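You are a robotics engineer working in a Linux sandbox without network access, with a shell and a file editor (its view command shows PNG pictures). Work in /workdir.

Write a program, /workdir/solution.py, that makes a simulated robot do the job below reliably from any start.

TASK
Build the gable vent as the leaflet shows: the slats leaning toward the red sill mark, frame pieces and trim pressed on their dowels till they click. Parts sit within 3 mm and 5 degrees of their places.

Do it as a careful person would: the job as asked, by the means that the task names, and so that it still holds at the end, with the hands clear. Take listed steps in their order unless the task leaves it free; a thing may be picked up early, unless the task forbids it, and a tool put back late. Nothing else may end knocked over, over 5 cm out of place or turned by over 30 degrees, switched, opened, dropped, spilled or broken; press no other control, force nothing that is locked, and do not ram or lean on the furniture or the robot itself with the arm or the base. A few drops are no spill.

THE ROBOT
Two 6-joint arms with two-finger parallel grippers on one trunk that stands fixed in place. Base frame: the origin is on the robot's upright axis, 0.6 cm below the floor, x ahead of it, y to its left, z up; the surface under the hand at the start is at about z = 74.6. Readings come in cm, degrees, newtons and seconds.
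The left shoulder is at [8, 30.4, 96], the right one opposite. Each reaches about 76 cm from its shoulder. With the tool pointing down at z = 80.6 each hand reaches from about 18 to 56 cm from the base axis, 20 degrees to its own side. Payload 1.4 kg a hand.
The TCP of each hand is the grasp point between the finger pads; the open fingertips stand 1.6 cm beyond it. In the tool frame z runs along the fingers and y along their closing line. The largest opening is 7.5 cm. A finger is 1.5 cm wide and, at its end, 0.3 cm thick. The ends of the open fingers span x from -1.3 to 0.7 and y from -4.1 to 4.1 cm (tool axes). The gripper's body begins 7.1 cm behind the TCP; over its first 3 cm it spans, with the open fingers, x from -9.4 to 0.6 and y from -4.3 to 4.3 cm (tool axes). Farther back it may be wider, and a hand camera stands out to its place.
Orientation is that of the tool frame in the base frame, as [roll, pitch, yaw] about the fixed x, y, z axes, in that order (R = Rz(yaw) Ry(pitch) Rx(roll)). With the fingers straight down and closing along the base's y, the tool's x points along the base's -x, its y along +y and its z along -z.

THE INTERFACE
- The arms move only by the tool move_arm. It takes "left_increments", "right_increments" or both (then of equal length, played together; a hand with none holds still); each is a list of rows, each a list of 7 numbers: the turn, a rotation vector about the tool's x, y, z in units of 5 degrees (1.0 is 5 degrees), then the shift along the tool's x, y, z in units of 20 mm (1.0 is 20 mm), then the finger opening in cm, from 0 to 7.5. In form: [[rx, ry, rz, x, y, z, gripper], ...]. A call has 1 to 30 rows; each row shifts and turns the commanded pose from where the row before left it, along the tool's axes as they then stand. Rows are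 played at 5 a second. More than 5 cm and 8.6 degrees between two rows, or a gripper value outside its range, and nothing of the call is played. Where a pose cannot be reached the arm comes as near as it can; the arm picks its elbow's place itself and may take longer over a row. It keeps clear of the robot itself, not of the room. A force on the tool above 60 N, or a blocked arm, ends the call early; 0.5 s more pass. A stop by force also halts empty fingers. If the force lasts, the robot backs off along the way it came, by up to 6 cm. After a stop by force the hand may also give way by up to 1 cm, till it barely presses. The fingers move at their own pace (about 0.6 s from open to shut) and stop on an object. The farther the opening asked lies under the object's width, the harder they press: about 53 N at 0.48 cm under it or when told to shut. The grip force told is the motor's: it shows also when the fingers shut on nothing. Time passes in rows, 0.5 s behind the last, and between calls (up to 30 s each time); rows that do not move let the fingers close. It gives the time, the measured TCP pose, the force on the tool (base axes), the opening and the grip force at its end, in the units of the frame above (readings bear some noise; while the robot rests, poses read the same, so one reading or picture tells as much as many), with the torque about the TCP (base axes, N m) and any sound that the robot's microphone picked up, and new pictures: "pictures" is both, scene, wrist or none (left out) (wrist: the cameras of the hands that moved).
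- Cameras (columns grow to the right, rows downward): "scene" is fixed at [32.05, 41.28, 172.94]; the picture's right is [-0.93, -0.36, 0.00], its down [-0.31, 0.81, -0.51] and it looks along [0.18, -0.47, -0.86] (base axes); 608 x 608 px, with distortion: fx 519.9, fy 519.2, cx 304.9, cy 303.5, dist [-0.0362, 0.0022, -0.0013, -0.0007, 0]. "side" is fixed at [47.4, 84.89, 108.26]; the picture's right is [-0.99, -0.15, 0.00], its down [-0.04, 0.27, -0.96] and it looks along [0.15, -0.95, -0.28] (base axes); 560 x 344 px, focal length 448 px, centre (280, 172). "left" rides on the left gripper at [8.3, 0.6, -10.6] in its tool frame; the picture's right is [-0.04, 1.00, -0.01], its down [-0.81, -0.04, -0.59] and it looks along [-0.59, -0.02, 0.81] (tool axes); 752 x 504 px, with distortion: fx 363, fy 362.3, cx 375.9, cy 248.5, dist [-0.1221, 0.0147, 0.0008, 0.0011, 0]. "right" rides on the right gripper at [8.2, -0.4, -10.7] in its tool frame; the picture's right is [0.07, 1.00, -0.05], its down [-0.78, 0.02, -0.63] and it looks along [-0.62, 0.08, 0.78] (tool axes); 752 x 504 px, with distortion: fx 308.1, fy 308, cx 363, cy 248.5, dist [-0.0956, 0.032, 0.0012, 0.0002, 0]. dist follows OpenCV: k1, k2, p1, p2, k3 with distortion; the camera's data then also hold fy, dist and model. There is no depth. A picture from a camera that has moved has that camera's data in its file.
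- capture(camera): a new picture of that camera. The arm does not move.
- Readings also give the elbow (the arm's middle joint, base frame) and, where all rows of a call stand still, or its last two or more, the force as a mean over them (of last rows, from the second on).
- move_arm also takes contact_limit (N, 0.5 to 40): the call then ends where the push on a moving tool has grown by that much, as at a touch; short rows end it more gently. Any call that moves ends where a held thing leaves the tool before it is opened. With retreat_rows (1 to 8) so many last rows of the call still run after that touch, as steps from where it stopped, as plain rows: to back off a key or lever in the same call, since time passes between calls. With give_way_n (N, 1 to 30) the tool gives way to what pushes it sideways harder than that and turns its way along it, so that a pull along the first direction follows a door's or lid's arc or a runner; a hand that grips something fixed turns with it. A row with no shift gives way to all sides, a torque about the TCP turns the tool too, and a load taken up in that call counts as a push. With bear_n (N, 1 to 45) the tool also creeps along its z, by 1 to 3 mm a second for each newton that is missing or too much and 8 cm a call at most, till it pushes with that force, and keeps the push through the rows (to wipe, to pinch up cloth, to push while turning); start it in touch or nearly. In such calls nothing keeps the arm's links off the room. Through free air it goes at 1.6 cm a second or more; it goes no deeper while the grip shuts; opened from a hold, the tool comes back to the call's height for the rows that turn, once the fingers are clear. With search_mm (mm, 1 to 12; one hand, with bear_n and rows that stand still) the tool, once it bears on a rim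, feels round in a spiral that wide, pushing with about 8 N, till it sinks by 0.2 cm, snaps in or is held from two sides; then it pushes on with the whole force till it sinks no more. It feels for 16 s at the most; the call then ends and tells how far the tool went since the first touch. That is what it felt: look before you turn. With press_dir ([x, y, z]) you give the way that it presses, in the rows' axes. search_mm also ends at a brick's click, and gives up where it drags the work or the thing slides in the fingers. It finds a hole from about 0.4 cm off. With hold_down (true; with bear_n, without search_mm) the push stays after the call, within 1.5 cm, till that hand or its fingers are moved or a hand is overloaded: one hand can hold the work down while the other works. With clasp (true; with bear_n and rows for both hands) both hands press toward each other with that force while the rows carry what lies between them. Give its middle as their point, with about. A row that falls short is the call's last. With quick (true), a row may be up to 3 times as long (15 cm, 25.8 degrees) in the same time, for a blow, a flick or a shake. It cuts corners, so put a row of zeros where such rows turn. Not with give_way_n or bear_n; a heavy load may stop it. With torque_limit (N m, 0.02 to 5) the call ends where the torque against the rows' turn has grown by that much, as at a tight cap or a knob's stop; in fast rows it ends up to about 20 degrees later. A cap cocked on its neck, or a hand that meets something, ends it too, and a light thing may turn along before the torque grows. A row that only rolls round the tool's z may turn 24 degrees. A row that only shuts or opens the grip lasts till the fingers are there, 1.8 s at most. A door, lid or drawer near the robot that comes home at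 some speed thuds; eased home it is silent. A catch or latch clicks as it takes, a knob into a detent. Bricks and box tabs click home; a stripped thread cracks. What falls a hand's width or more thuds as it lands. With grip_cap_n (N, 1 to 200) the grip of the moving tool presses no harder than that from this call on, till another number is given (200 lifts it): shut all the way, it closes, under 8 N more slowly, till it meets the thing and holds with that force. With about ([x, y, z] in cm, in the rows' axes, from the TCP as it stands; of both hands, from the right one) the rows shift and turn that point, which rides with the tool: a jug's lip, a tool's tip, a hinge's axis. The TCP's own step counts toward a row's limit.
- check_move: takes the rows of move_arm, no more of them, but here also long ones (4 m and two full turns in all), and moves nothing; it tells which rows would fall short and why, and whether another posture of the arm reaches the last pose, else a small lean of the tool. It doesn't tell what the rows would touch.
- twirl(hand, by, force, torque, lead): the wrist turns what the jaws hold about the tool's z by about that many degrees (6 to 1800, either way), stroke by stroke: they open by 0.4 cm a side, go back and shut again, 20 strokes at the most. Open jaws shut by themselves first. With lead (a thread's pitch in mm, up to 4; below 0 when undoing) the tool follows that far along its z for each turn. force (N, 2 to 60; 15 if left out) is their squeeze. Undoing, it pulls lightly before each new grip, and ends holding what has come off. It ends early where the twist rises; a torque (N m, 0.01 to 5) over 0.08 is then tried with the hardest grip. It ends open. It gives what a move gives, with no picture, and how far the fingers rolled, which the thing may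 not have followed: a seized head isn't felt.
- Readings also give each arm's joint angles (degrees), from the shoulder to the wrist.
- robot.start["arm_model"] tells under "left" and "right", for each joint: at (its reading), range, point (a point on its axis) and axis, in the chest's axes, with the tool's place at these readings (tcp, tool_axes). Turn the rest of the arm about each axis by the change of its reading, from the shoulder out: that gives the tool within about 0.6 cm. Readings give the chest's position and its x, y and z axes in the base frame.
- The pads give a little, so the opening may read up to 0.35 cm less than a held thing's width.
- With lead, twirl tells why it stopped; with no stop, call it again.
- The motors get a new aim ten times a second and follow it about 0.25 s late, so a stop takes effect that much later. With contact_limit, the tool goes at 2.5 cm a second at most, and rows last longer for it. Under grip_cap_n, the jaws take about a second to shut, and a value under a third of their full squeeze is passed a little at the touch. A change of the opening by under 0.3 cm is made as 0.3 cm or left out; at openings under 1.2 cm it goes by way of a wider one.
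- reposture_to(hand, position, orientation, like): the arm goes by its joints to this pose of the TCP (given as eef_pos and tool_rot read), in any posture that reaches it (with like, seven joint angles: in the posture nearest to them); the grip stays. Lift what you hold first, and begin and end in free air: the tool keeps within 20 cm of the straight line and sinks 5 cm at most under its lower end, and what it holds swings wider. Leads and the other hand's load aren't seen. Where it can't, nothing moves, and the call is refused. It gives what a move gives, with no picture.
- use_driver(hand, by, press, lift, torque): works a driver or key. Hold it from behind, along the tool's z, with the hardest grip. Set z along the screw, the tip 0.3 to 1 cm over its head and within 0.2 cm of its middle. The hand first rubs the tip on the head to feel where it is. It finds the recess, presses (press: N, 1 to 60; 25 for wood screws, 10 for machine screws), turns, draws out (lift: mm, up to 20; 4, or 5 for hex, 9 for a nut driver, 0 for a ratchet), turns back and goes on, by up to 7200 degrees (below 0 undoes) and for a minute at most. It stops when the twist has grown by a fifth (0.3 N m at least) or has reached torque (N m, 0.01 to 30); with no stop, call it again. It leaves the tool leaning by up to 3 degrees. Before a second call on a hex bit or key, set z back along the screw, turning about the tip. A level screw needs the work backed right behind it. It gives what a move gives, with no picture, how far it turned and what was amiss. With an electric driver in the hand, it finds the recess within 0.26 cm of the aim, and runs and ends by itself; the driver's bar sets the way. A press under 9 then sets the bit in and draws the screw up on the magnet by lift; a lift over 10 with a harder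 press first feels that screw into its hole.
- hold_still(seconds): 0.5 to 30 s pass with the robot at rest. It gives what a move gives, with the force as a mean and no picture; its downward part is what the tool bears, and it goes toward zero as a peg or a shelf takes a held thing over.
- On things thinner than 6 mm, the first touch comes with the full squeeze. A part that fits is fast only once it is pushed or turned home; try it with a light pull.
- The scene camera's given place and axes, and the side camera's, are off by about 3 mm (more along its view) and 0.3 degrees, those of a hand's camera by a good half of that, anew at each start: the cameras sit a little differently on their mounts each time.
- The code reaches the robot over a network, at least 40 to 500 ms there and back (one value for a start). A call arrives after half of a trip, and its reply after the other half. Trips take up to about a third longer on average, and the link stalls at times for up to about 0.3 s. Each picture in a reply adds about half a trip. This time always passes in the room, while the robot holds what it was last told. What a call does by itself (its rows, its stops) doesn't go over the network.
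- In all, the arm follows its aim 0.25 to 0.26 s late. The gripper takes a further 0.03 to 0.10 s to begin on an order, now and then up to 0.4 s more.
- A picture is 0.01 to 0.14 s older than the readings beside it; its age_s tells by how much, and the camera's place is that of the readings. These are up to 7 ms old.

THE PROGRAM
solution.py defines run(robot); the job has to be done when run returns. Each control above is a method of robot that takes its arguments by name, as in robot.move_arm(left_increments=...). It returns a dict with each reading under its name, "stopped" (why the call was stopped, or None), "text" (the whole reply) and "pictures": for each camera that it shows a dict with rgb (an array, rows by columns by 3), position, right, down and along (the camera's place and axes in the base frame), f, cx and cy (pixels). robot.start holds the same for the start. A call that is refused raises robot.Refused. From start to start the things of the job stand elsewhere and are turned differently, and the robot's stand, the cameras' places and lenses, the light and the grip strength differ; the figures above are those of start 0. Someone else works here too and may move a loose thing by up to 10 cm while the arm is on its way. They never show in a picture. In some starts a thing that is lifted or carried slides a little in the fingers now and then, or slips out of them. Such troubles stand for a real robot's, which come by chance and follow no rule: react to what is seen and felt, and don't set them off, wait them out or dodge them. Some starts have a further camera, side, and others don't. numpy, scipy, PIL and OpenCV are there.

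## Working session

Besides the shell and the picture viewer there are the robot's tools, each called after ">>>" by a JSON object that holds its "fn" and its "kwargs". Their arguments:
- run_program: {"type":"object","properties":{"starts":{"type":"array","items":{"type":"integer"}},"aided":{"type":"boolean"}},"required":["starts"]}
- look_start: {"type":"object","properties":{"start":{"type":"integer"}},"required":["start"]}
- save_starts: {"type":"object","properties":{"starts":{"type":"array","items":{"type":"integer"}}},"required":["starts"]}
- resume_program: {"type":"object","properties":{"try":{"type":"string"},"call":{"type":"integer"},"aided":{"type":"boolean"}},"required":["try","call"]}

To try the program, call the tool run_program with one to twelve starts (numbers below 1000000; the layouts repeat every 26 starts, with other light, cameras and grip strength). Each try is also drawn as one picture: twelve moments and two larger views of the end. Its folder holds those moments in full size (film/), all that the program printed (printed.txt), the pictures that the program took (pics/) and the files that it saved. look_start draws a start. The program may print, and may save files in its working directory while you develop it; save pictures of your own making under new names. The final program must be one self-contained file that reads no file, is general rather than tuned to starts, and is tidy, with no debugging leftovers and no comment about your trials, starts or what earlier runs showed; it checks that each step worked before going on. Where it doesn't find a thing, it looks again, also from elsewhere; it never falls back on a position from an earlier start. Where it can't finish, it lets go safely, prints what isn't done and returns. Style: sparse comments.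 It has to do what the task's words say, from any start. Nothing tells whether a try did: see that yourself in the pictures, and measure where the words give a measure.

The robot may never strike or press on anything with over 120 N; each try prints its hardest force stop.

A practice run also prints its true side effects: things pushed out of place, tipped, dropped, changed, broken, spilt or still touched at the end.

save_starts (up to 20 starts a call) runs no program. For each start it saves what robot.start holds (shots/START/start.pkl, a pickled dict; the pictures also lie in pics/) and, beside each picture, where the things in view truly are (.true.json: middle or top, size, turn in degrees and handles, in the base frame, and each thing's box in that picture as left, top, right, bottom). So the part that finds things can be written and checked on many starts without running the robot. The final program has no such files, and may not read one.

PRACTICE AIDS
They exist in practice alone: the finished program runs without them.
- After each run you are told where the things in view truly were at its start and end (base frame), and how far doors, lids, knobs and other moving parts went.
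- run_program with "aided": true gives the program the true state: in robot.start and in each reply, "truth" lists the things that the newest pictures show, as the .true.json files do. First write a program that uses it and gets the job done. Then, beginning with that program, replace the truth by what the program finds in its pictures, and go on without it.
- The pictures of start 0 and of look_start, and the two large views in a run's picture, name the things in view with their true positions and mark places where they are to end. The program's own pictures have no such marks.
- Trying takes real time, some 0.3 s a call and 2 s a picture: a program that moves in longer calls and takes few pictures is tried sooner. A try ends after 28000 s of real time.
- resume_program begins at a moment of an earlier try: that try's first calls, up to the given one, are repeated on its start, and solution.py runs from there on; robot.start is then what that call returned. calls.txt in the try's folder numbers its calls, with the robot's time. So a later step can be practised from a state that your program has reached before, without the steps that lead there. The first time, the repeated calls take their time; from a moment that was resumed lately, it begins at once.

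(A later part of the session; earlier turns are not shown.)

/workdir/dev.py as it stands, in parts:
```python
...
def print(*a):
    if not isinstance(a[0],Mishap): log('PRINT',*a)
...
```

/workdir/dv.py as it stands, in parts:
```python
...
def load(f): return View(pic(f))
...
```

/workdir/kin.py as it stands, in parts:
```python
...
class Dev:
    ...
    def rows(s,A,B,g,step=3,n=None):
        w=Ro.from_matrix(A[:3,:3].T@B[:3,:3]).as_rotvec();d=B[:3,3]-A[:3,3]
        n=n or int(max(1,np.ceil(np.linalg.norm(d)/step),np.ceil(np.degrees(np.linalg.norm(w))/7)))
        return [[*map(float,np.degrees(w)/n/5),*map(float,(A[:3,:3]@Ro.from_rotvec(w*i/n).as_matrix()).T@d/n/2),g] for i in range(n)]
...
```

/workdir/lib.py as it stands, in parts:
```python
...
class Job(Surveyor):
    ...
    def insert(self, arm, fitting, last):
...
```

```bash
cd /workdir && cat > /tmp/scan.py <<'E'
import sys; sys.path.insert(0,'/workdir')
import pickle,glob,collections,numpy as np,re
def rec(d):
    f=open(d+'/rec.pkl','rb');out=[]
    while 1:
        try: out.append(pickle.load(f))
        except Exception: return out
snd=collections.Counter();rows=[];shown=0;nsn=0;first=1
for f in sorted(glob.glob('/workdir/runs/*/rec.pkl')):
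    d=f[:-8];R=rec(d);H=collections.defaultdict(list);S=[]
    for r in R:
        if len(r)!=4: continue
        n,_,k,a=r
        if a.get('heard'):
            snd[str(a['heard'])[:80]]+=1
            if 'snap' in str(a['heard']) or 'click' in str(a['heard']): S.append(n)
        T=a.get('truth')
        if not T: continue
        F=[t for t in T if t['name'][:3]=='scr']
        if not F or F[0]['tilt']>0.6: continue
        if first: print(F[0]);first=0
        F=F[0];s=F['size'][1]/28;c,si=np.cos(np.radians(F['yaw'])),np.sin(np.radians(F['yaw']))
        for t in T:
            if t['name'] in('left jamb','right jamb','frame rail','long trim','short trim') and t['tilt']<8:
                p=np.array(t['centre'])-F['centre'];l=np.array([c*p[0]+si*p[1],-si*p[0]+c*p[1],p[2]])/s
                base=5.58 if 'trim' in t['name'] else 2.95
                ok=(abs(abs(l[0])-8.2)<.9 and abs(l[1])<.6) or (abs(abs(l[1])-11.7)<.7 and abs(l[0])<.6)
                if ok and abs(l[2]-base)<.6: H[t['name'],np.sign(l[np.argmax(abs(l[:2]))])].append((n,round(l[2]-base,2)))
    nsn+=len(S)
    for key,h in H.items():
        h=np.array(h);lo=h[:,1].min();i=h[:,1].argmin()
        rows.append((d[14:],key[0],lo,h[-1,1]))
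        down=np.nonzero(h[:,1]<0.09)[0]
        if len(down) and h[down[0]:,1].max()>0.14: print('ROSE',d[14:],key,'down at',h[down[0],0],[tuple(x) for x in h[down[0]:][h[down[0]:,1]>0.14][:3].tolist()],'end',h[-1],S)
        elif h[-1,1]>0.12 and any(x>h[0,0] for x in S): print('HIGH',d[14:],key,h[0],h[-1],S,len(R))
print(snd,nsn)
for k in('left jamb','frame rail','long trim','short trim'): print(k,np.percentile([r[3] for r in rows if r[1]==k],(0,5,50,95,100)),sum(r[1]==k for r in rows))
E
time python3 /tmp/scan.py
```

```text
{'name': 'screened back frame', 'centre': [53.1, 2.8, 75.6], 'size': [23.5, 29.9, 2.3], 'yaw': -98.0, 'tilt': 0, 'foot_top_z': [74.4, 76.7]}
ROSE 024_start13 ('left jamb', np.float64(-1.0)) down at 81.0 [(82.0, 0.28), (83.0, 0.28), (84.0, 0.28)] end [ 6.53e+02 -1.00e-02] [99, 155, 213, 270]
ROSE 026_start0 ('left jamb', np.float64(-1.0)) down at 141.0 [(142.0, 0.15), (143.0, 0.15), (144.0, 0.15)] end [ 8.71e+02 -5.00e-02] [159, 207, 293, 367, 617, 688, 743]
ROSE 026_start1 ('frame rail', np.float64(-1.0)) down at 290.0 [(291.0, 0.17), (292.0, 0.17), (293.0, 0.17)] end [ 7.36e+02 -2.00e-02] [116, 174, 233, 306, 540, 589, 642, 730]
ROSE 029_start27 ('frame rail', np.float64(1.0)) down at 192.0 [(193.0, 0.17), (194.0, 0.17), (195.0, 0.17)] end [ 6.98e+02 -2.00e-02] [95, 153, 209]
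ROSE 030_start26 ('left jamb', np.float64(-1.0)) down at 83.0 [(85.0, 0.45)] end [ 8.64e+02 -5.00e-02] [136, 199, 289, 377, 665, 734, 809, 858]
ROSE 030_start26 ('right jamb', np.float64(1.0)) down at 179.0 [(180.0, 0.15), (181.0, 0.15), (182.0, 0.15)] end [ 8.64e+02 -5.00e-02] [136, 199, 289, 377, 665, 734, 809, 858]
ROSE 030_start26 ('frame rail', np.float64(1.0)) down at 273.0 [(274.0, 0.15), (275.0, 0.15), (276.0, 0.15)] end [ 8.64e+02 -5.00e-02] [136, 199, 289, 377, 665, 734, 809, 858]
ROSE 030_start31 ('frame rail', np.float64(-1.0)) down at 316.0 [(317.0, 0.15), (318.0, 0.15), (319.0, 0.15)] end [ 1.469e+03 -4.000e-02] [127, 180, 239, 335, 1132, 1327, 1399, 1463]
ROSE 030_start33 ('left jamb', np.float64(-1.0)) down at 88.0 [(90.0, 0.44)] end [ 9.03e+02 -3.00e-02] [142, 193, 288, 380, 694, 753, 841, 897]
ROSE 033_start57 ('frame rail', np.float64(-1.0)) down at 417.0 [(418.0, 0.15), (419.0, 0.15), (420.0, 0.15)] end [ 8.82e+02 -4.00e-02] [166, 223, 354, 434, 706, 780, 829, 876]
ROSE 033_start60 ('frame rail', np.float64(1.0)) down at 198.0 [(199.0, 0.16), (200.0, 0.16), (201.0, 0.16)] end [ 6.93e+02 -3.00e-02] [102, 156, 217, 290, 561, 594, 631, 687]
ROSE 033_start60 ('frame rail', np.float64(-1.0)) down at 273.0 [(274.0, 0.16), (275.0, 0.16), (276.0, 0.16)] end [ 6.93e+02 -3.00e-02] [102, 156, 217, 290, 561, 594, 631, 687]
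ROSE 033_start79 ('frame rail', np.float64(-1.0)) down at 323.0 [(324.0, 0.17), (325.0, 0.17), (326.0, 0.17)] end [ 8.44e+02 -2.00e-02] [128, 204, 261, 341, 599, 668, 720, 838]
ROSE 035_start78 ('left jamb', np.float64(-1.0)) down at 83.0 [(84.0, 0.15), (85.0, 0.15), (86.0, 0.15)] end [ 8.2e+02 -5.0e-02] [99, 185, 240, 326, 588, 656, 714, 814]
ROSE 036_start105 ('frame rail', np.float64(1.0)) down at 196.0 [(197.0, 0.17), (198.0, 0.17), (199.0, 0.17)] end [ 8.33e+02 -2.00e-02] [100, 149, 216, 298, 557, 632, 697, 827]
ROSE 036_start73 ('frame rail', np.float64(-1.0)) down at 283.0 [(284.0, 0.15), (285.0, 0.15), (286.0, 0.15)] end [ 8.17e+02 -4.00e-02] [104, 154, 235, 300, 602, 660, 757, 811]
ROSE 040_start157 ('frame rail', np.float64(1.0)) down at 194.0 [(195.0, 0.17), (196.0, 0.17), (197.0, 0.17)] end [ 8.14e+02 -2.00e-02] [101, 151, 212, 293, 556, 603, 664, 808]
ROSE 040_start160 ('short trim', np.float64(-1.0)) down at 831.0 [(836.0, 0.59)] end [ 8.93e+02 -1.00e-01] [141, 191, 264, 355, 682, 742, 790, 887]
ROSE 040_start161 ('right jamb', np.float64(1.0)) down at 154.0 [(155.0, 0.15), (156.0, 0.15), (157.0, 0.15)] end [ 8.25e+02 -4.00e-02] [123, 171, 228, 350, 656, 713, 764, 819]
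ROSE 040_start161 ('frame rail', np.float64(1.0)) down at 210.0 [(211.0, 0.15), (212.0, 0.15), (213.0, 0.15)] end [ 8.25e+02 -4.00e-02] [123, 171, 228, 350, 656, 713, 764, 819]
ROSE 040_start174 ('long trim', np.float64(1.0)) down at 633.0 [(634.0, 0.23), (635.0, 0.23), (636.0, 0.23)] end [ 7.86e+02 -1.50e-01] [107, 167, 248, 306, 572, 652, 730, 780]
ROSE 041_start182 ('frame rail', np.float64(1.0)) down at 202.0 [(203.0, 0.15), (204.0, 0.15), (205.0, 0.15)] end [ 7.09e+02 -5.00e-02] [97, 143, 222, 279, 540, 609, 655, 703]
ROSE 044_start261 ('frame rail', np.float64(-1.0)) down at 302.0 [(303.0, 0.17), (304.0, 0.17), (305.0, 0.17)] end [ 7.95e+02 -2.00e-02] [104, 178, 238, 320, 574, 613, 666, 789]
ROSE 045_start333 ('frame rail', np.float64(-1.0)) down at 271.0 [(272.0, 0.15), (273.0, 0.15), (274.0, 0.15)] end [ 7.56e+02 -4.00e-02] [107, 165, 233, 289, 577, 608, 697, 750]
ROSE 046_start313 ('short trim', np.float64(-1.0)) down at 821.0 [(822.0, 0.18), (823.0, 0.18), (824.0, 0.18)] end [ 8.45e+02 -2.00e-02] [106, 164, 228, 299, 561, 614, 677, 839]
ROSE 056_start625 ('frame rail', np.float64(1.0)) down at 194.0 [(195.0, 0.17), (196.0, 0.17), (197.0, 0.17)] end [ 1.065e+03 -2.000e-02] [104, 152, 237, 464, 720, 762, 807, 936]
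Counter({'snap': 990, 'thud, thud': 1, 'thud': 1}) 990
left jamb [-0.13 -0.12 -0.04  0.    0.05] 145
frame rail [-0.13 -0.12 -0.04  0.    0.  ] 267
long trim [-0.16 -0.15 -0.1  -0.02 -0.02] 245
short trim [-0.16 -0.15 -0.1  -0.02  0.04] 239
real	0m13.496s
user	0m12.260s
sys	0m0.357s
```

```bash
cd /workdir && ./pv 057 656 2 2 360,0,752,260 810 821 826 && cp v/m.png v/m1.png && ./pv 057 656 2 1 861 870 890 978 && python3 - <<'E'
import pickle,glob,numpy as np
def rec(d):
    f=open(d+'/rec.pkl','rb');out=[]
    while 1:
        try: out.append(pickle.load(f))
        except Exception: return out
for f in sorted(glob.glob('/workdir/runs/*/rec.pkl')):
    for r in rec(f[:-8]):
        if len(r)==4 and 'snap' in str(r[3].get('heard')):
            n,m,k,a=r; s='left' if 'left_increments' in k else 'right'
            if m!='move_arm' or a[s+'_width']>0.5: print(f[14:-8],n,m,s,a[s+'_width'],a[s+'_contact_force'])
E
```

```text
3 (1040, 1568, 3)
4 (1008, 1504, 3)
021_start13 95 move_arm right 2.25 [-0.5, -0.5, 2.7]
026_start2 507 move_arm left 3.6 [0.7, -1.2, 4.1]
026_start2 544 move_arm left 3.64 [-3.7, 3.1, 2.1]
026_start2 623 move_arm right 3.63 [1.9, 5.5, 6.3]
026_start2 664 move_arm right 3.63 [0.5, 1.1, 3.4]
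026_start4 347 move_arm left 1.84 [4.0, -6.3, 5.8]
026_start5 1086 move_arm left 3.78 [3.2, -3.0, 4.2]
026_start5 1125 move_arm left 3.78 [2.5, -3.6, 5.9]
026_start5 1159 move_arm right 3.76 [-0.8, -0.4, 3.9]
027_start12 160 move_arm left 2.28 [-0.3, -2.2, 3.6]
027_start15 118 move_arm right 2.31 [1.1, 0.1, 3.2]
027_start15 610 move_arm left 3.87 [3.3, -5.4, 5.7]
027_start15 653 move_arm left 3.87 [7.2, -3.6, 4.9]
027_start15 690 move_arm right 3.85 [-2.0, 1.1, 3.2]
027_start15 728 move_arm right 3.82 [-3.2, -1.8, 8.9]
027_start16 112 move_arm right 2.32 [-2.9, -1.3, 4.9]
027_start3 172 move_arm right 2.16 [1.7, -0.4, 4.4]
028_start14 249 move_arm right 1.8 [-3.4, -1.6, 6.9]
028_start16 187 move_arm right 2.31 [-2.1, -2.1, 4.7]
028_start16 682 move_arm left 3.86 [6.4, -11.9, 6.4]
028_start16 719 move_arm right 3.85 [5.4, 0.4, 5.8]
028_start17 599 move_arm left 3.65 [-3.0, 0.9, 4.6]
028_start17 751 move_arm right 3.64 [-2.5, -0.7, 8.5]
028_start24 217 move_arm right 2.2 [-8.3, -3.4, 3.2]
028_start3 168 move_arm right 2.17 [-1.0, -1.4, 4.9]
028_start4 380 move_arm left 1.85 [1.1, -0.1, 6.9]
029_start19 644 move_arm left 3.8 [5.0, -3.3, 5.5]
029_start23 641 move_arm left 3.86 [-1.3, 0.4, 5.3]
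029_start34 683 move_arm left 3.92 [-0.9, -0.4, 3.9]
029_start44 663 move_arm right 3.93 [-2.9, -7.1, 5.0]
030_start32 632 move_arm left 3.91 [-5.0, 3.1, 1.3]
030_start32 681 move_arm right 3.88 [-0.9, 0.5, 4.1]
030_start53 316 move_arm left 1.81 [-2.7, 3.7, 6.2]
030_start53 555 move_arm left 3.77 [1.3, 0.1, 4.4]
030_start53 591 move_arm left 3.75 [-0.2, -0.5, 3.5]
030_start53 624 move_arm right 3.75 [1.4, 4.3, 4.0]
033_start55 191 move_arm right 2.17 [-4.9, -1.8, 5.1]
033_start55 307 move_arm right 1.77 [-0.8, -0.3, 3.6]
033_start60 594 move_arm left 3.9 [1.1, -1.4, 2.0]
033_start60 631 move_arm right 3.9 [5.6, 0.9, 7.3]
033_start64 239 move_arm left 1.83 [4.4, -2.8, 5.9]
033_start65 536 move_arm left 3.74 [4.0, -4.6, 6.7]
033_start65 589 move_arm left 3.71 [-3.1, 3.8, 2.8]
033_start65 629 move_arm right 3.74 [1.6, -0.3, 5.2]
033_start77 282 move_arm right 1.85 [1.1, 1.6, 5.2]
033_start77 352 move_arm left 1.82 [-0.7, -0.7, 3.1]
035_start56 683 move_arm left 3.76 [-2.0, 0.6, 4.1]
035_start61 115 move_arm left 2.29 [-0.8, 0.5, 2.4]
035_start62 143 move_arm left 2.29 [-2.9, 1.9, 4.7]
035_start62 257 move_arm left 1.88 [-4.7, 2.5, 4.9]
035_start62 669 move_arm left 3.86 [5.4, -6.5, 6.0]
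035_start68 693 move_arm left 3.81 [-3.3, 5.3, -4.4]
036_start106 289 move_arm right 1.77 [-5.8, -4.7, 5.8]
036_start69 107 move_arm right 2.18 [-1.7, -1.2, 3.8]
036_start72 99 move_arm left 2.32 [0.6, 1.0, 1.8]
036_start74 134 move_arm left 2.31 [-1.1, 0.7, 1.6]
036_start74 672 move_arm left 3.87 [-3.0, 3.1, 3.4]
036_start74 820 move_arm right 3.82 [2.0, 3.6, 6.5]
037_start74 66 move_arm right 3.83 [-0.9, -1.0, 5.2]
040_start162 95 move_arm right 2.34 [-0.3, 0.0, 2.1]
040_start174 107 move_arm left 2.35 [-3.1, 0.4, 3.4]
041_start184 111 move_arm right 2.18 [1.1, 0.6, 2.4]
041_start184 549 move_arm left 3.62 [2.0, 0.6, 3.7]
041_start186 647 move_arm left 3.71 [-1.1, 1.3, 3.8]
041_start189 577 move_arm left 3.91 [-0.9, 2.7, 5.5]
041_start189 697 move_arm right 3.88 [5.9, 5.0, 6.9]
041_start197 611 move_arm left 3.83 [-4.7, 2.3, 3.5]
041_start201 158 move_arm right 2.26 [-0.4, -0.5, 1.5]
041_start201 224 move_arm right 1.86 [1.6, 0.1, 2.3]
041_start201 267 move_arm right 1.86 [2.2, 4.1, 2.7]
041_start214 150 move_arm right 2.35 [4.4, 1.9, 4.8]
041_start240 1007 move_arm right 3.89 [1.9, -0.9, 4.8]
041_start240 1060 move_arm left 3.92 [1.7, -0.5, 5.9]
044_start261 574 move_arm left 3.76 [-2.6, 3.7, 5.0]
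044_start261 613 move_arm left 3.76 [9.0, -4.1, 5.3]
044_start261 666 move_arm right 3.76 [-3.3, -4.5, 4.1]
044_start266 196 move_arm right 2.34 [1.1, 2.8, 3.2]
044_start271 697 move_arm right 3.66 [2.2, 0.5, 4.5]
044_start277 102 move_arm right 2.18 [2.3, 1.8, 4.2]
044_start277 673 move_arm left 3.64 [0.4, -0.4, 4.7]
045_start314 644 move_arm left 3.64 [-8.5, 3.8, 4.5]
045_start314 749 move_arm right 3.64 [1.0, 1.9, 3.3]
045_start322 637 move_arm left 3.84 [3.7, -3.4, 4.5]
045_start325 218 move_arm right 1.81 [0.4, -0.5, 5.5]
045_start325 575 move_arm left 3.73 [5.5, -5.7, 6.9]
045_start333 608 move_arm left 3.79 [-4.6, 5.7, 2.1]
045_start336 139 move_arm right 2.26 [-1.5, -1.1, 2.7]
045_start344 248 move_arm right 2.33 [2.0, 2.8, 3.9]
045_start344 409 move_arm right 1.93 [-4.5, -2.0, 4.7]
045_start344 796 move_arm left 3.92 [3.3, -7.1, 6.4]
046_start324 595 move_arm left 3.78 [-1.9, -0.1, 3.3]
046_start324 636 move_arm left 3.78 [0.2, -1.2, 5.2]
046_start330 247 move_arm left 1.94 [-4.7, 2.0, 5.9]
046_start331 195 move_arm right 2.26 [1.0, 1.3, 5.1]
046_start337 785 move_arm right 3.76 [2.3, 0.2, 3.5]
046_start348 325 move_arm left 1.89 [-1.3, 4.3, 5.5]
056_start588 679 move_arm left 3.87 [-2.1, 4.8, 3.9]
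056_start599 187 move_arm right 1.82 [1.6, 1.9, 5.6]
056_start599 575 move_arm left 3.77 [-0.3, 0.2, 3.9]
056_start599 794 move_arm left 3.72 [1.5, -2.3, 9.3]
056_start625 762 move_arm left 3.75 [-1.3, 1.5, 2.4]
056_start625 807 move_arm right 3.75 [0.5, -0.9, 2.7]
056_start625 936 move_arm left 3.73 [3.4, -4.9, 8.1]
```

View /workdir/v/m1.png

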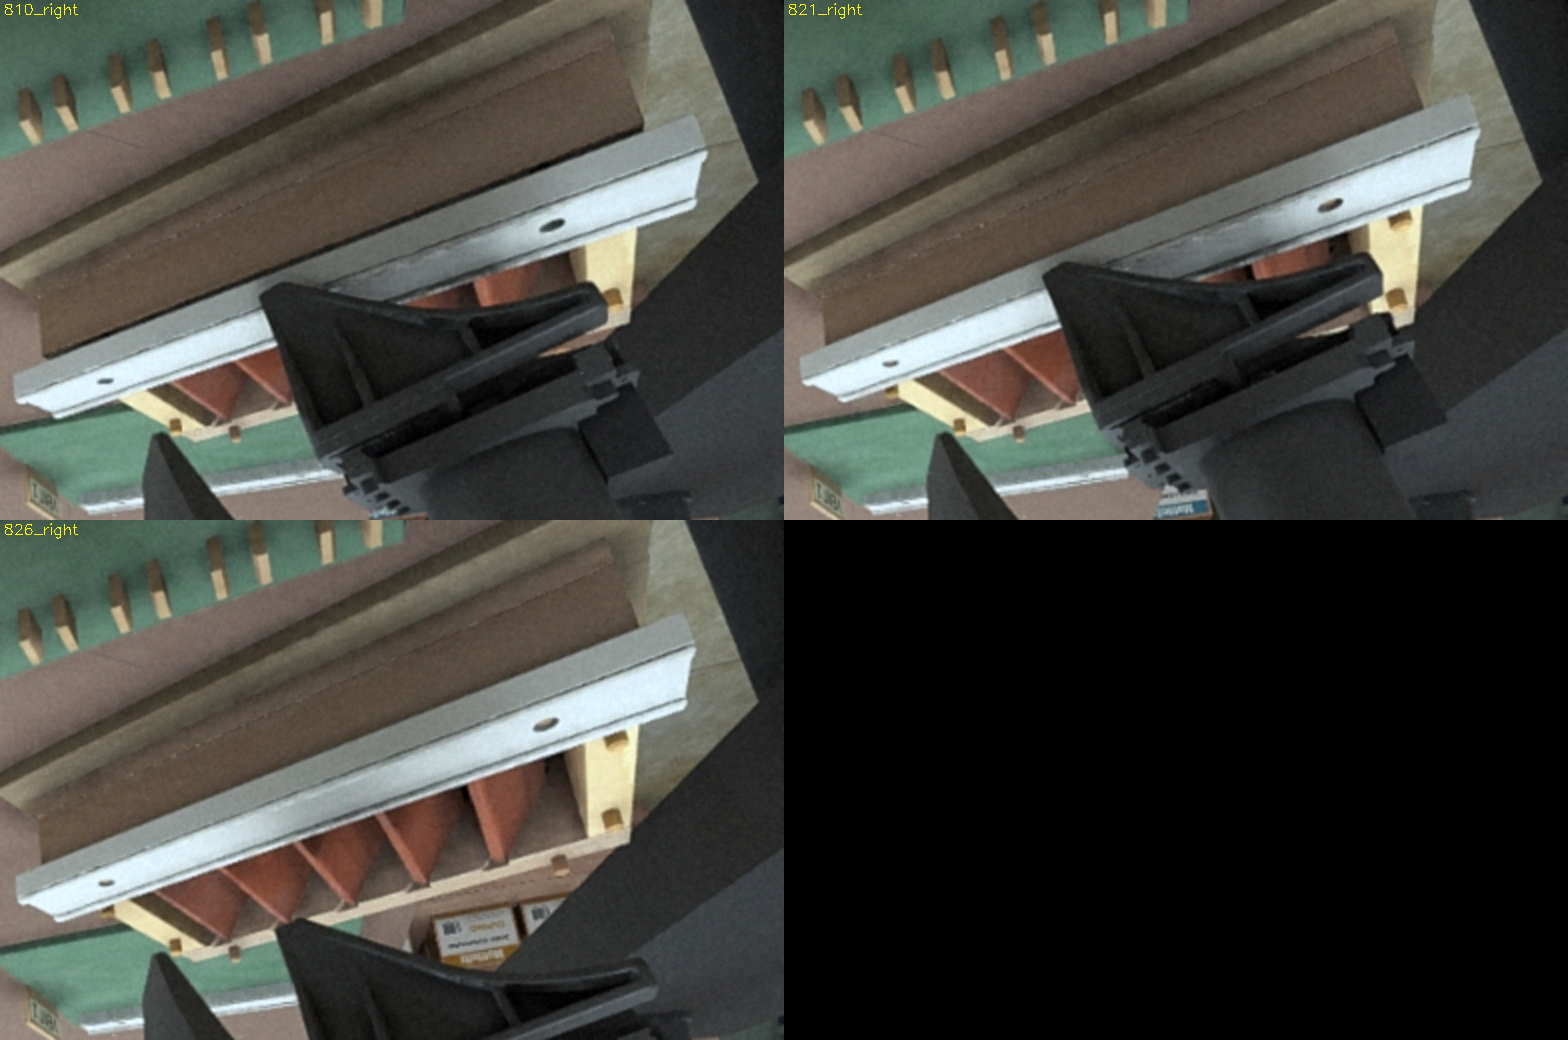

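View /workdir/v/m.png

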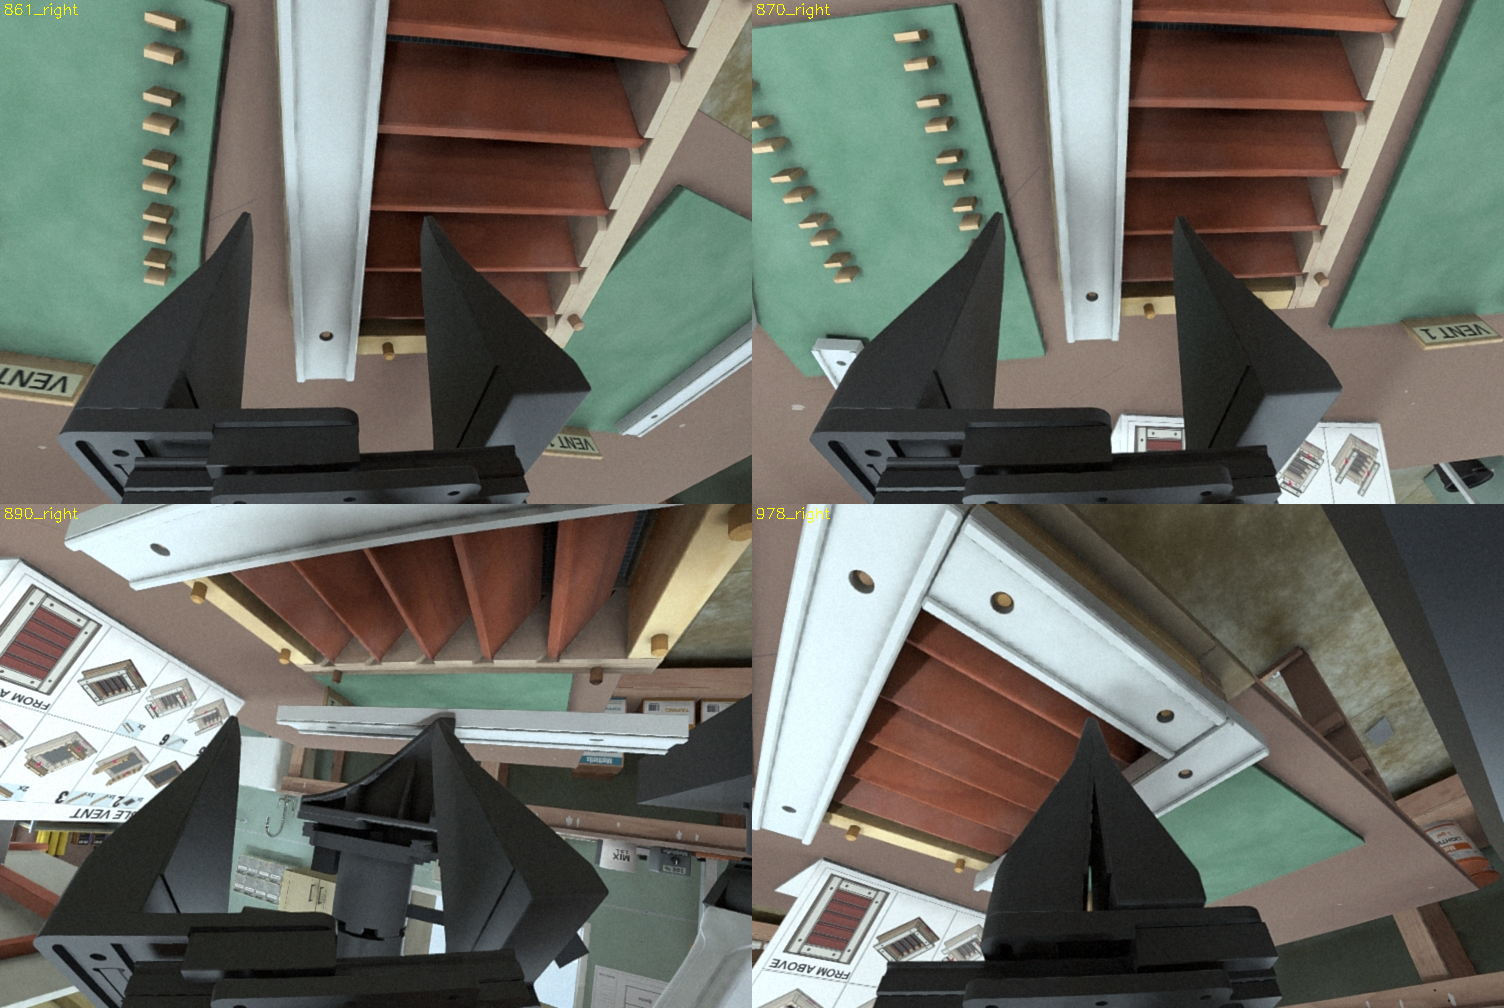

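```bash
cd /workdir; grep -n "def spot_cost" -A32 src/g_plan.py; grep -n "class Handle" -A62 src/g_plan.py; cat ck.py; sed -n 70,140p dev.py; for f in runs/0[345]*/log.txt; do awk -v f=$f '/close_on frame/ && $1>75 {s=s" "$1} END{if(s) print f, s}' $f; done
```

```text
367:    def spot_cost(self, poses, seats):
368-        """How hard it is to fill the seats in turn with the frame at these poses, or to move it on where one is out of reach."""
369-        world, each = self.world, []
370-        x, bulk = np.zeros((14, 7)), np.vstack([HAND_BALLS[1:4], grid((-8.8, 0), (-4.2, 4.2), [-7.4], [1.3])])
371-        x[:, [WAY, TILT, DEPTH]] = [(way, way * tilt, 1) for way in (-1, 1) for tilt in range(-24, 49, 12)]
372-        for seat in seats:
373-            parts = [p for p in world.known() if p.kind == seat.kind and not p.fixed]
374-            half, costs = world.shapes[seat.kind].half, []
375-            grips = seat.local(world.size) @ Handle(shift((2 * half[2] + 2) * Z), half).tools(x)
376-            balls = apply(poses[:, None] @ grips, bulk[:, :3])
377-            cramped = shortage((box_distance(balls, TRUNK[:1]) - bulk[:, 3]).min(2) - 3, 0.3, 3)
378-            for arm in world.arms.values():
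379-                far_side = sum(p.middle[1] * SIDE[arm.side] for p in parts) < 0
380-                reach = strain(arm.solve_roughly(shift(X) @ poses[:, None] @ grips))
381-                costs.append((reach + cramped + abs(x[:, TILT] / 20) ** 3 + grazing(grips)).min(1) + 3 * far_side)
382-            middles = apply(poses, world.size * seat.place[None])[:, 0, :2]
383-            stretch = np.min([norm(middles - shoulder(side)[:2]) for side in SIDE], 0) * (seat.kind != "slat")
384-            holes = world.inland(apply(poses @ seat.local(world.size), world.shapes[seat.kind].holes))
385-            backing = np.c_[holes, 2 * (world.inland(poses[:, :3, 3]) - 4)].min(1)
386-            each.append((np.min(costs, 0) + shortage(backing, 0.8, 2.5)) / 2 + (np.maximum(stretch - 50, 0) / 3.5) ** 2)
387-        first, later = each[0], np.array(each)[1:]
388-        put_off = np.maximum.accumulate(later > HARD)
389-        return first + 4 * np.maximum(first - HARD / 2, 0) + np.where(put_off, 4.5, later).sum(0) + 8 * put_off.any(0)
390-
391-    def frame_way(self, seats, margin):
392-        """Poses that lead the frame between its neighbours to a spot that is better by a margin, if there is one."""
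393-        world, frame = self.world, self.world.frame
394-
395-        def unpack(cells):
396-            moves = (cells - start) * (2, 1, 7.5)
397-            return shift(frame.middle + moves * (1, 1, 0)) @ turn("z", heading(frame.pose[:2, 0]) + moves[:, 2])
398-
399-        start, size = np.array([22, 30, 28]), (31, 61, 57)
69:class Handle:
70-    """A bar to be gripped across its x from the side of its z; `pose` places it in its part."""
71-
72-    def __init__(self, pose, half, weight=1.0):
73-        self.pose, self.half, self.weight = pose, half, weight
74-
75-    @classmethod
76-    def facing(cls, part, direction):
77-        pose = max(turn("y", (0, 90, 180, 270)), key=lambda T: T[:3, 2] @ direction)
78-        return cls(pose, abs(pose[:3, :3].T @ part.shape.half), part.shape.half.prod() / 30)
79-
80-    def bounds(self, skew):
81-        high = np.array([1, self.half[1] - 1.2, 68, min(2 * self.half[2] - 0.1, 3.4), 1.3, 42 * skew, 30 * skew])
82-        low = -high
83-        low[[DEPTH, GAP]] = 0.35, 0.3
84-        return low, high
85-
86-    def tools(self, x, skew=1):
87-        return (self.pose @ shift(x[:, [ALONG]] * Y + (self.half[2] - x[:, [DEPTH]]) * Z) @ turn("z", skew * x[:, YAW])
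88-                @ turn("y", skew * x[:, ROLL]) @ turn("x", x[:, TILT]) @ turn("z", np.where(x[:, WAY] > 0, 90, -90))
89-                @ DOWN @ shift(-TIP * Z))
90-
91-    def opening(self, x):
92-        yaw, roll = np.radians(abs(x[:, [YAW, ROLL]])).T
93-        return 2 * (self.half[0] / np.cos(yaw) + (0.8 + x[:, DEPTH]) * np.tan(yaw) + x[:, DEPTH] * np.sin(roll) + x[:, GAP])
94-
95-    def closing_way(self, x, tools, width):
96-        """For each grasp and spot of the pads, the points passed in closing to this width."""
97-        across = np.linspace(width, self.opening(x), 8).T / 2
98-        points = np.hstack([across, -across])[:, None, :, None] * Y + PAD[:, None]
99-        return apply(tools, points.reshape(len(x), -1, 3)).reshape(-1, 16, 3)
100-
101-    def insecurity(self, x):
102-        bite = x[:, DEPTH] - self.half[0] * np.radians(abs(x[:, ROLL]))
103-        skew = abs(x[:, YAW]) * self.half[1] / 60 + abs(x[:, ROLL]) / 5 * max(self.half[0], 1)
104-        from_lens = box_distance(apply(inv(self.pose) @ self.tools(x), LENS[None])[:, 0], np.array([[0 * Z, self.half]]))
105-        from_end = self.half[1] - abs(x[:, ALONG]) - self.half[0] * np.tan(np.radians(abs(x[:, YAW])))
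106-        return (shortage(bite, 0.3, 1.5) * (1 + self.weight * (x[:, ALONG] / 4) ** 2) + (x[:, TILT] / 60) ** 2
107-                + skew * (1 + 25 * ramp(from_end, 1.6, 0) ** 2)
108-                + (0.45 / x[:, GAP]) ** 2 + (5 / np.maximum(from_lens - 1.5, 0.5)) ** 2 + NO * (self.opening(x) > WIDEST))
109-
110-
111-def mostly_straight(x):
112-    x[:, [YAW, ROLL]] *= RANDOM.random((len(x), 2)) < 0.45
113-    return x
114-
115-
116-def varied(x, costs, count):
117-    """The best grasp of each sort."""
118-    sorts = np.c_[x[:, WAY] > 0, np.rint(x[:, ALONG] / 1.2), np.rint(x[:, TILT] / 18)]
119-    index = np.sort(np.unique(sorts, axis=0, return_index=True)[1])
120-    return index[costs[index] < NO][:count]
121-
122-
123-class Grasp:
124-    def __init__(self, arm, handle, x, cost):
125-        self.arm, self.cost, self.width, self.up = arm, cost, 2 * handle.half[0], handle.pose[:3, 2]
126-        self.tool, self.squared = handle.tools(x[None])[0], handle.tools(x[None], 0)[0]
127-        self.opening, self.depth = min(handle.opening(x[None])[0], WIDEST), x[DEPTH] / np.cos(np.radians(x[TILT]))
128-
129-
130-class Planner:
131-    def __init__(self, world):
from dv import *
import lib,sys
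class U(pickle.Unpickler):
    def persistent_load(s,n): return getattr(lib,n)
def ck(run,s,n=None):
    fs=sorted(glob.glob(f'runs/{run}_start{s}/ck_*.pkl'),key=lambda f:(f[:9],-int(f.split('ck_')[1][:-4])))
    return U(open(f'runs/{run}_start{s}/ck_{n}.pkl' if n else fs[-1],'rb')).load()[0]
    return f'sz{w.size-sz:+.3f} off{off} edge{w.edge}'+o
def true_of(job,kind,near):
    N={'screened back frame':'frame','cedar slat':'slat','frame rail':'rail'}
    T=[t for t in job.robot.truth or [] if N.get(t['name'],t['name'])==kind]
    t=min(T,key=lambda t:norm(np.array(t['centre'])-near),default=None)
    return t and (t['centre'],t['yaw'],t['tilt'])
def checkpoint(job,name):
    r,job.robot=job.robot,None;pickle.dump(job,open(f'ck_{CALLS[0]}.pkl','wb'));job.robot=r;log('CHECKPOINT',name)
class _P(pickle.Pickler):
    def persistent_id(s,o):
        if isinstance(o,type) and globals().get(o.__name__) is o and o.__module__==Job.__module__: return o.__name__
class _U(pickle.Unpickler):
    def persistent_load(s,n): return globals()[n]
def checkpoint(job,name,*extra):
    r,job.robot=job.robot,None;_P(open(f'ck_{CALLS[0]}.pkl','wb')).dump((job,*extra));job.robot=r;log('CHECKPOINT',name)
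def restore(robot,f):
    job,*extra=_U(open(f,'rb')).load();job.robot=Spy(robot);return (job,*extra)
_se=Rig.settle
def se(self,*a,**k):
    c=CALLS[0];e=_se(self,*a,**k);log(f'settle {e:.2f}/{a[2]} in {CALLS[0]-c}');return e
Rig.settle=se
_he=Fitting.heights
def he(self):
    import sys;log('offs' if sys._getframe(1).f_code.co_name=='insert' else 'felt',*self.offsets());return _he(self)
Fitting.heights=he
def guarded(f):
    def g(robot):
        try: f(robot)
        except Exception:
            import traceback;log('CRASH',traceback.format_exc()[-700:])
    return g
_fi=Job.persist
def fi(self,*a):
    if self.world.edge is not None: checkpoint(self,a[0].name)
    _fi(self,*a)
    if a: log('truth',true_of(self,a[0].kind,a[0].part.middle),true_of(self,'frame',0))
Job.persist=fi
_bf=Job.bring_frame
def bf(self):
    if not hasattr(self,'rep'): self.rep=1;log(report(self.world));checkpoint(self,'surveyed')
    _bf(self);f=self.world.frame;log('FRAME',f'{f.middle[0]:.0f},{f.middle[1]:.0f},{heading(f.pose[:2,0]):.0f}')
Job.bring_frame=bf
_sg=Planner.seating
def sg(self,*a):
    import sys;r=_sg(self,*a)
    if sys._getframe(1).f_code.co_name=='get_ready' or r[0]>NO: log(f'seating {r[0]:.1f} rel {r[2]}')
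    return r
Planner.seating=sg
_tr=World.trace
def tr_(self,v,b,*a):
    l=b.local;r=_tr(self,v,b,*a);log('TRACE',r,between(np.eye(4),inv(l)@b.local));return r
World.trace=tr_
_fd=Finder.find
def fd(self,*a):
    k=self.world.known();r=_fd(self,*a)
    if self.world.edge is not None:
        for b in self.world.known(*k): log('found',brief(b),f'{b.grade:.2f}',b.pose[2,:3])
    return r
Finder.find=fd
def print(*a):
    if not isinstance(a[0],Mishap): log('PRINT',*a)
_run=run
@guarded
def run(robot):
    _run(Spy(robot));import resource;log(f'END {time.time()-T0:.0f}s {time.process_time():.0f}cpu MB',resource.getrusage(0).ru_maxrss//1024)
_gt=Rig.go_through
def gt(self,arm,stops):
    _f=self.follow;n=[0]
    def f(a,p):
        _f(a,p);n[0]+=1;d=a.q+a.lag+a.weight(a.q)-a.aim
        if abs(d).max()>1.6: log('adrift',n[0],d,a.q.round())
runs/030_start41/log.txt  87
runs/033_start57/log.txt  106
runs/035_start56/log.txt  86
runs/040_start161/log.txt  262
runs/040_start162/log.txt  1410
runs/041_start188/log.txt  462 785 803
runs/041_start214/log.txt  82 97 110 364 642
runs/041_start240/log.txt  79 371 402 415 683 696 888 901 915
runs/044_start266/log.txt  289 432 453 474 487 752 795 1022 1043 1064 1078
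runs/044_start292/log.txt  374 462 547 562 576 775 797 818 840 861 883 904 925 972 993 1015 1036 1057 1079 1100 1121
runs/045_start318/log.txt  331 604 776 878
runs/045_start344/log.txt  348 575 607 836 849 879
runs/045_start370/log.txt  395 486 575 696 712 860 874 901
runs/046_start396/log.txt  318 598 705
```

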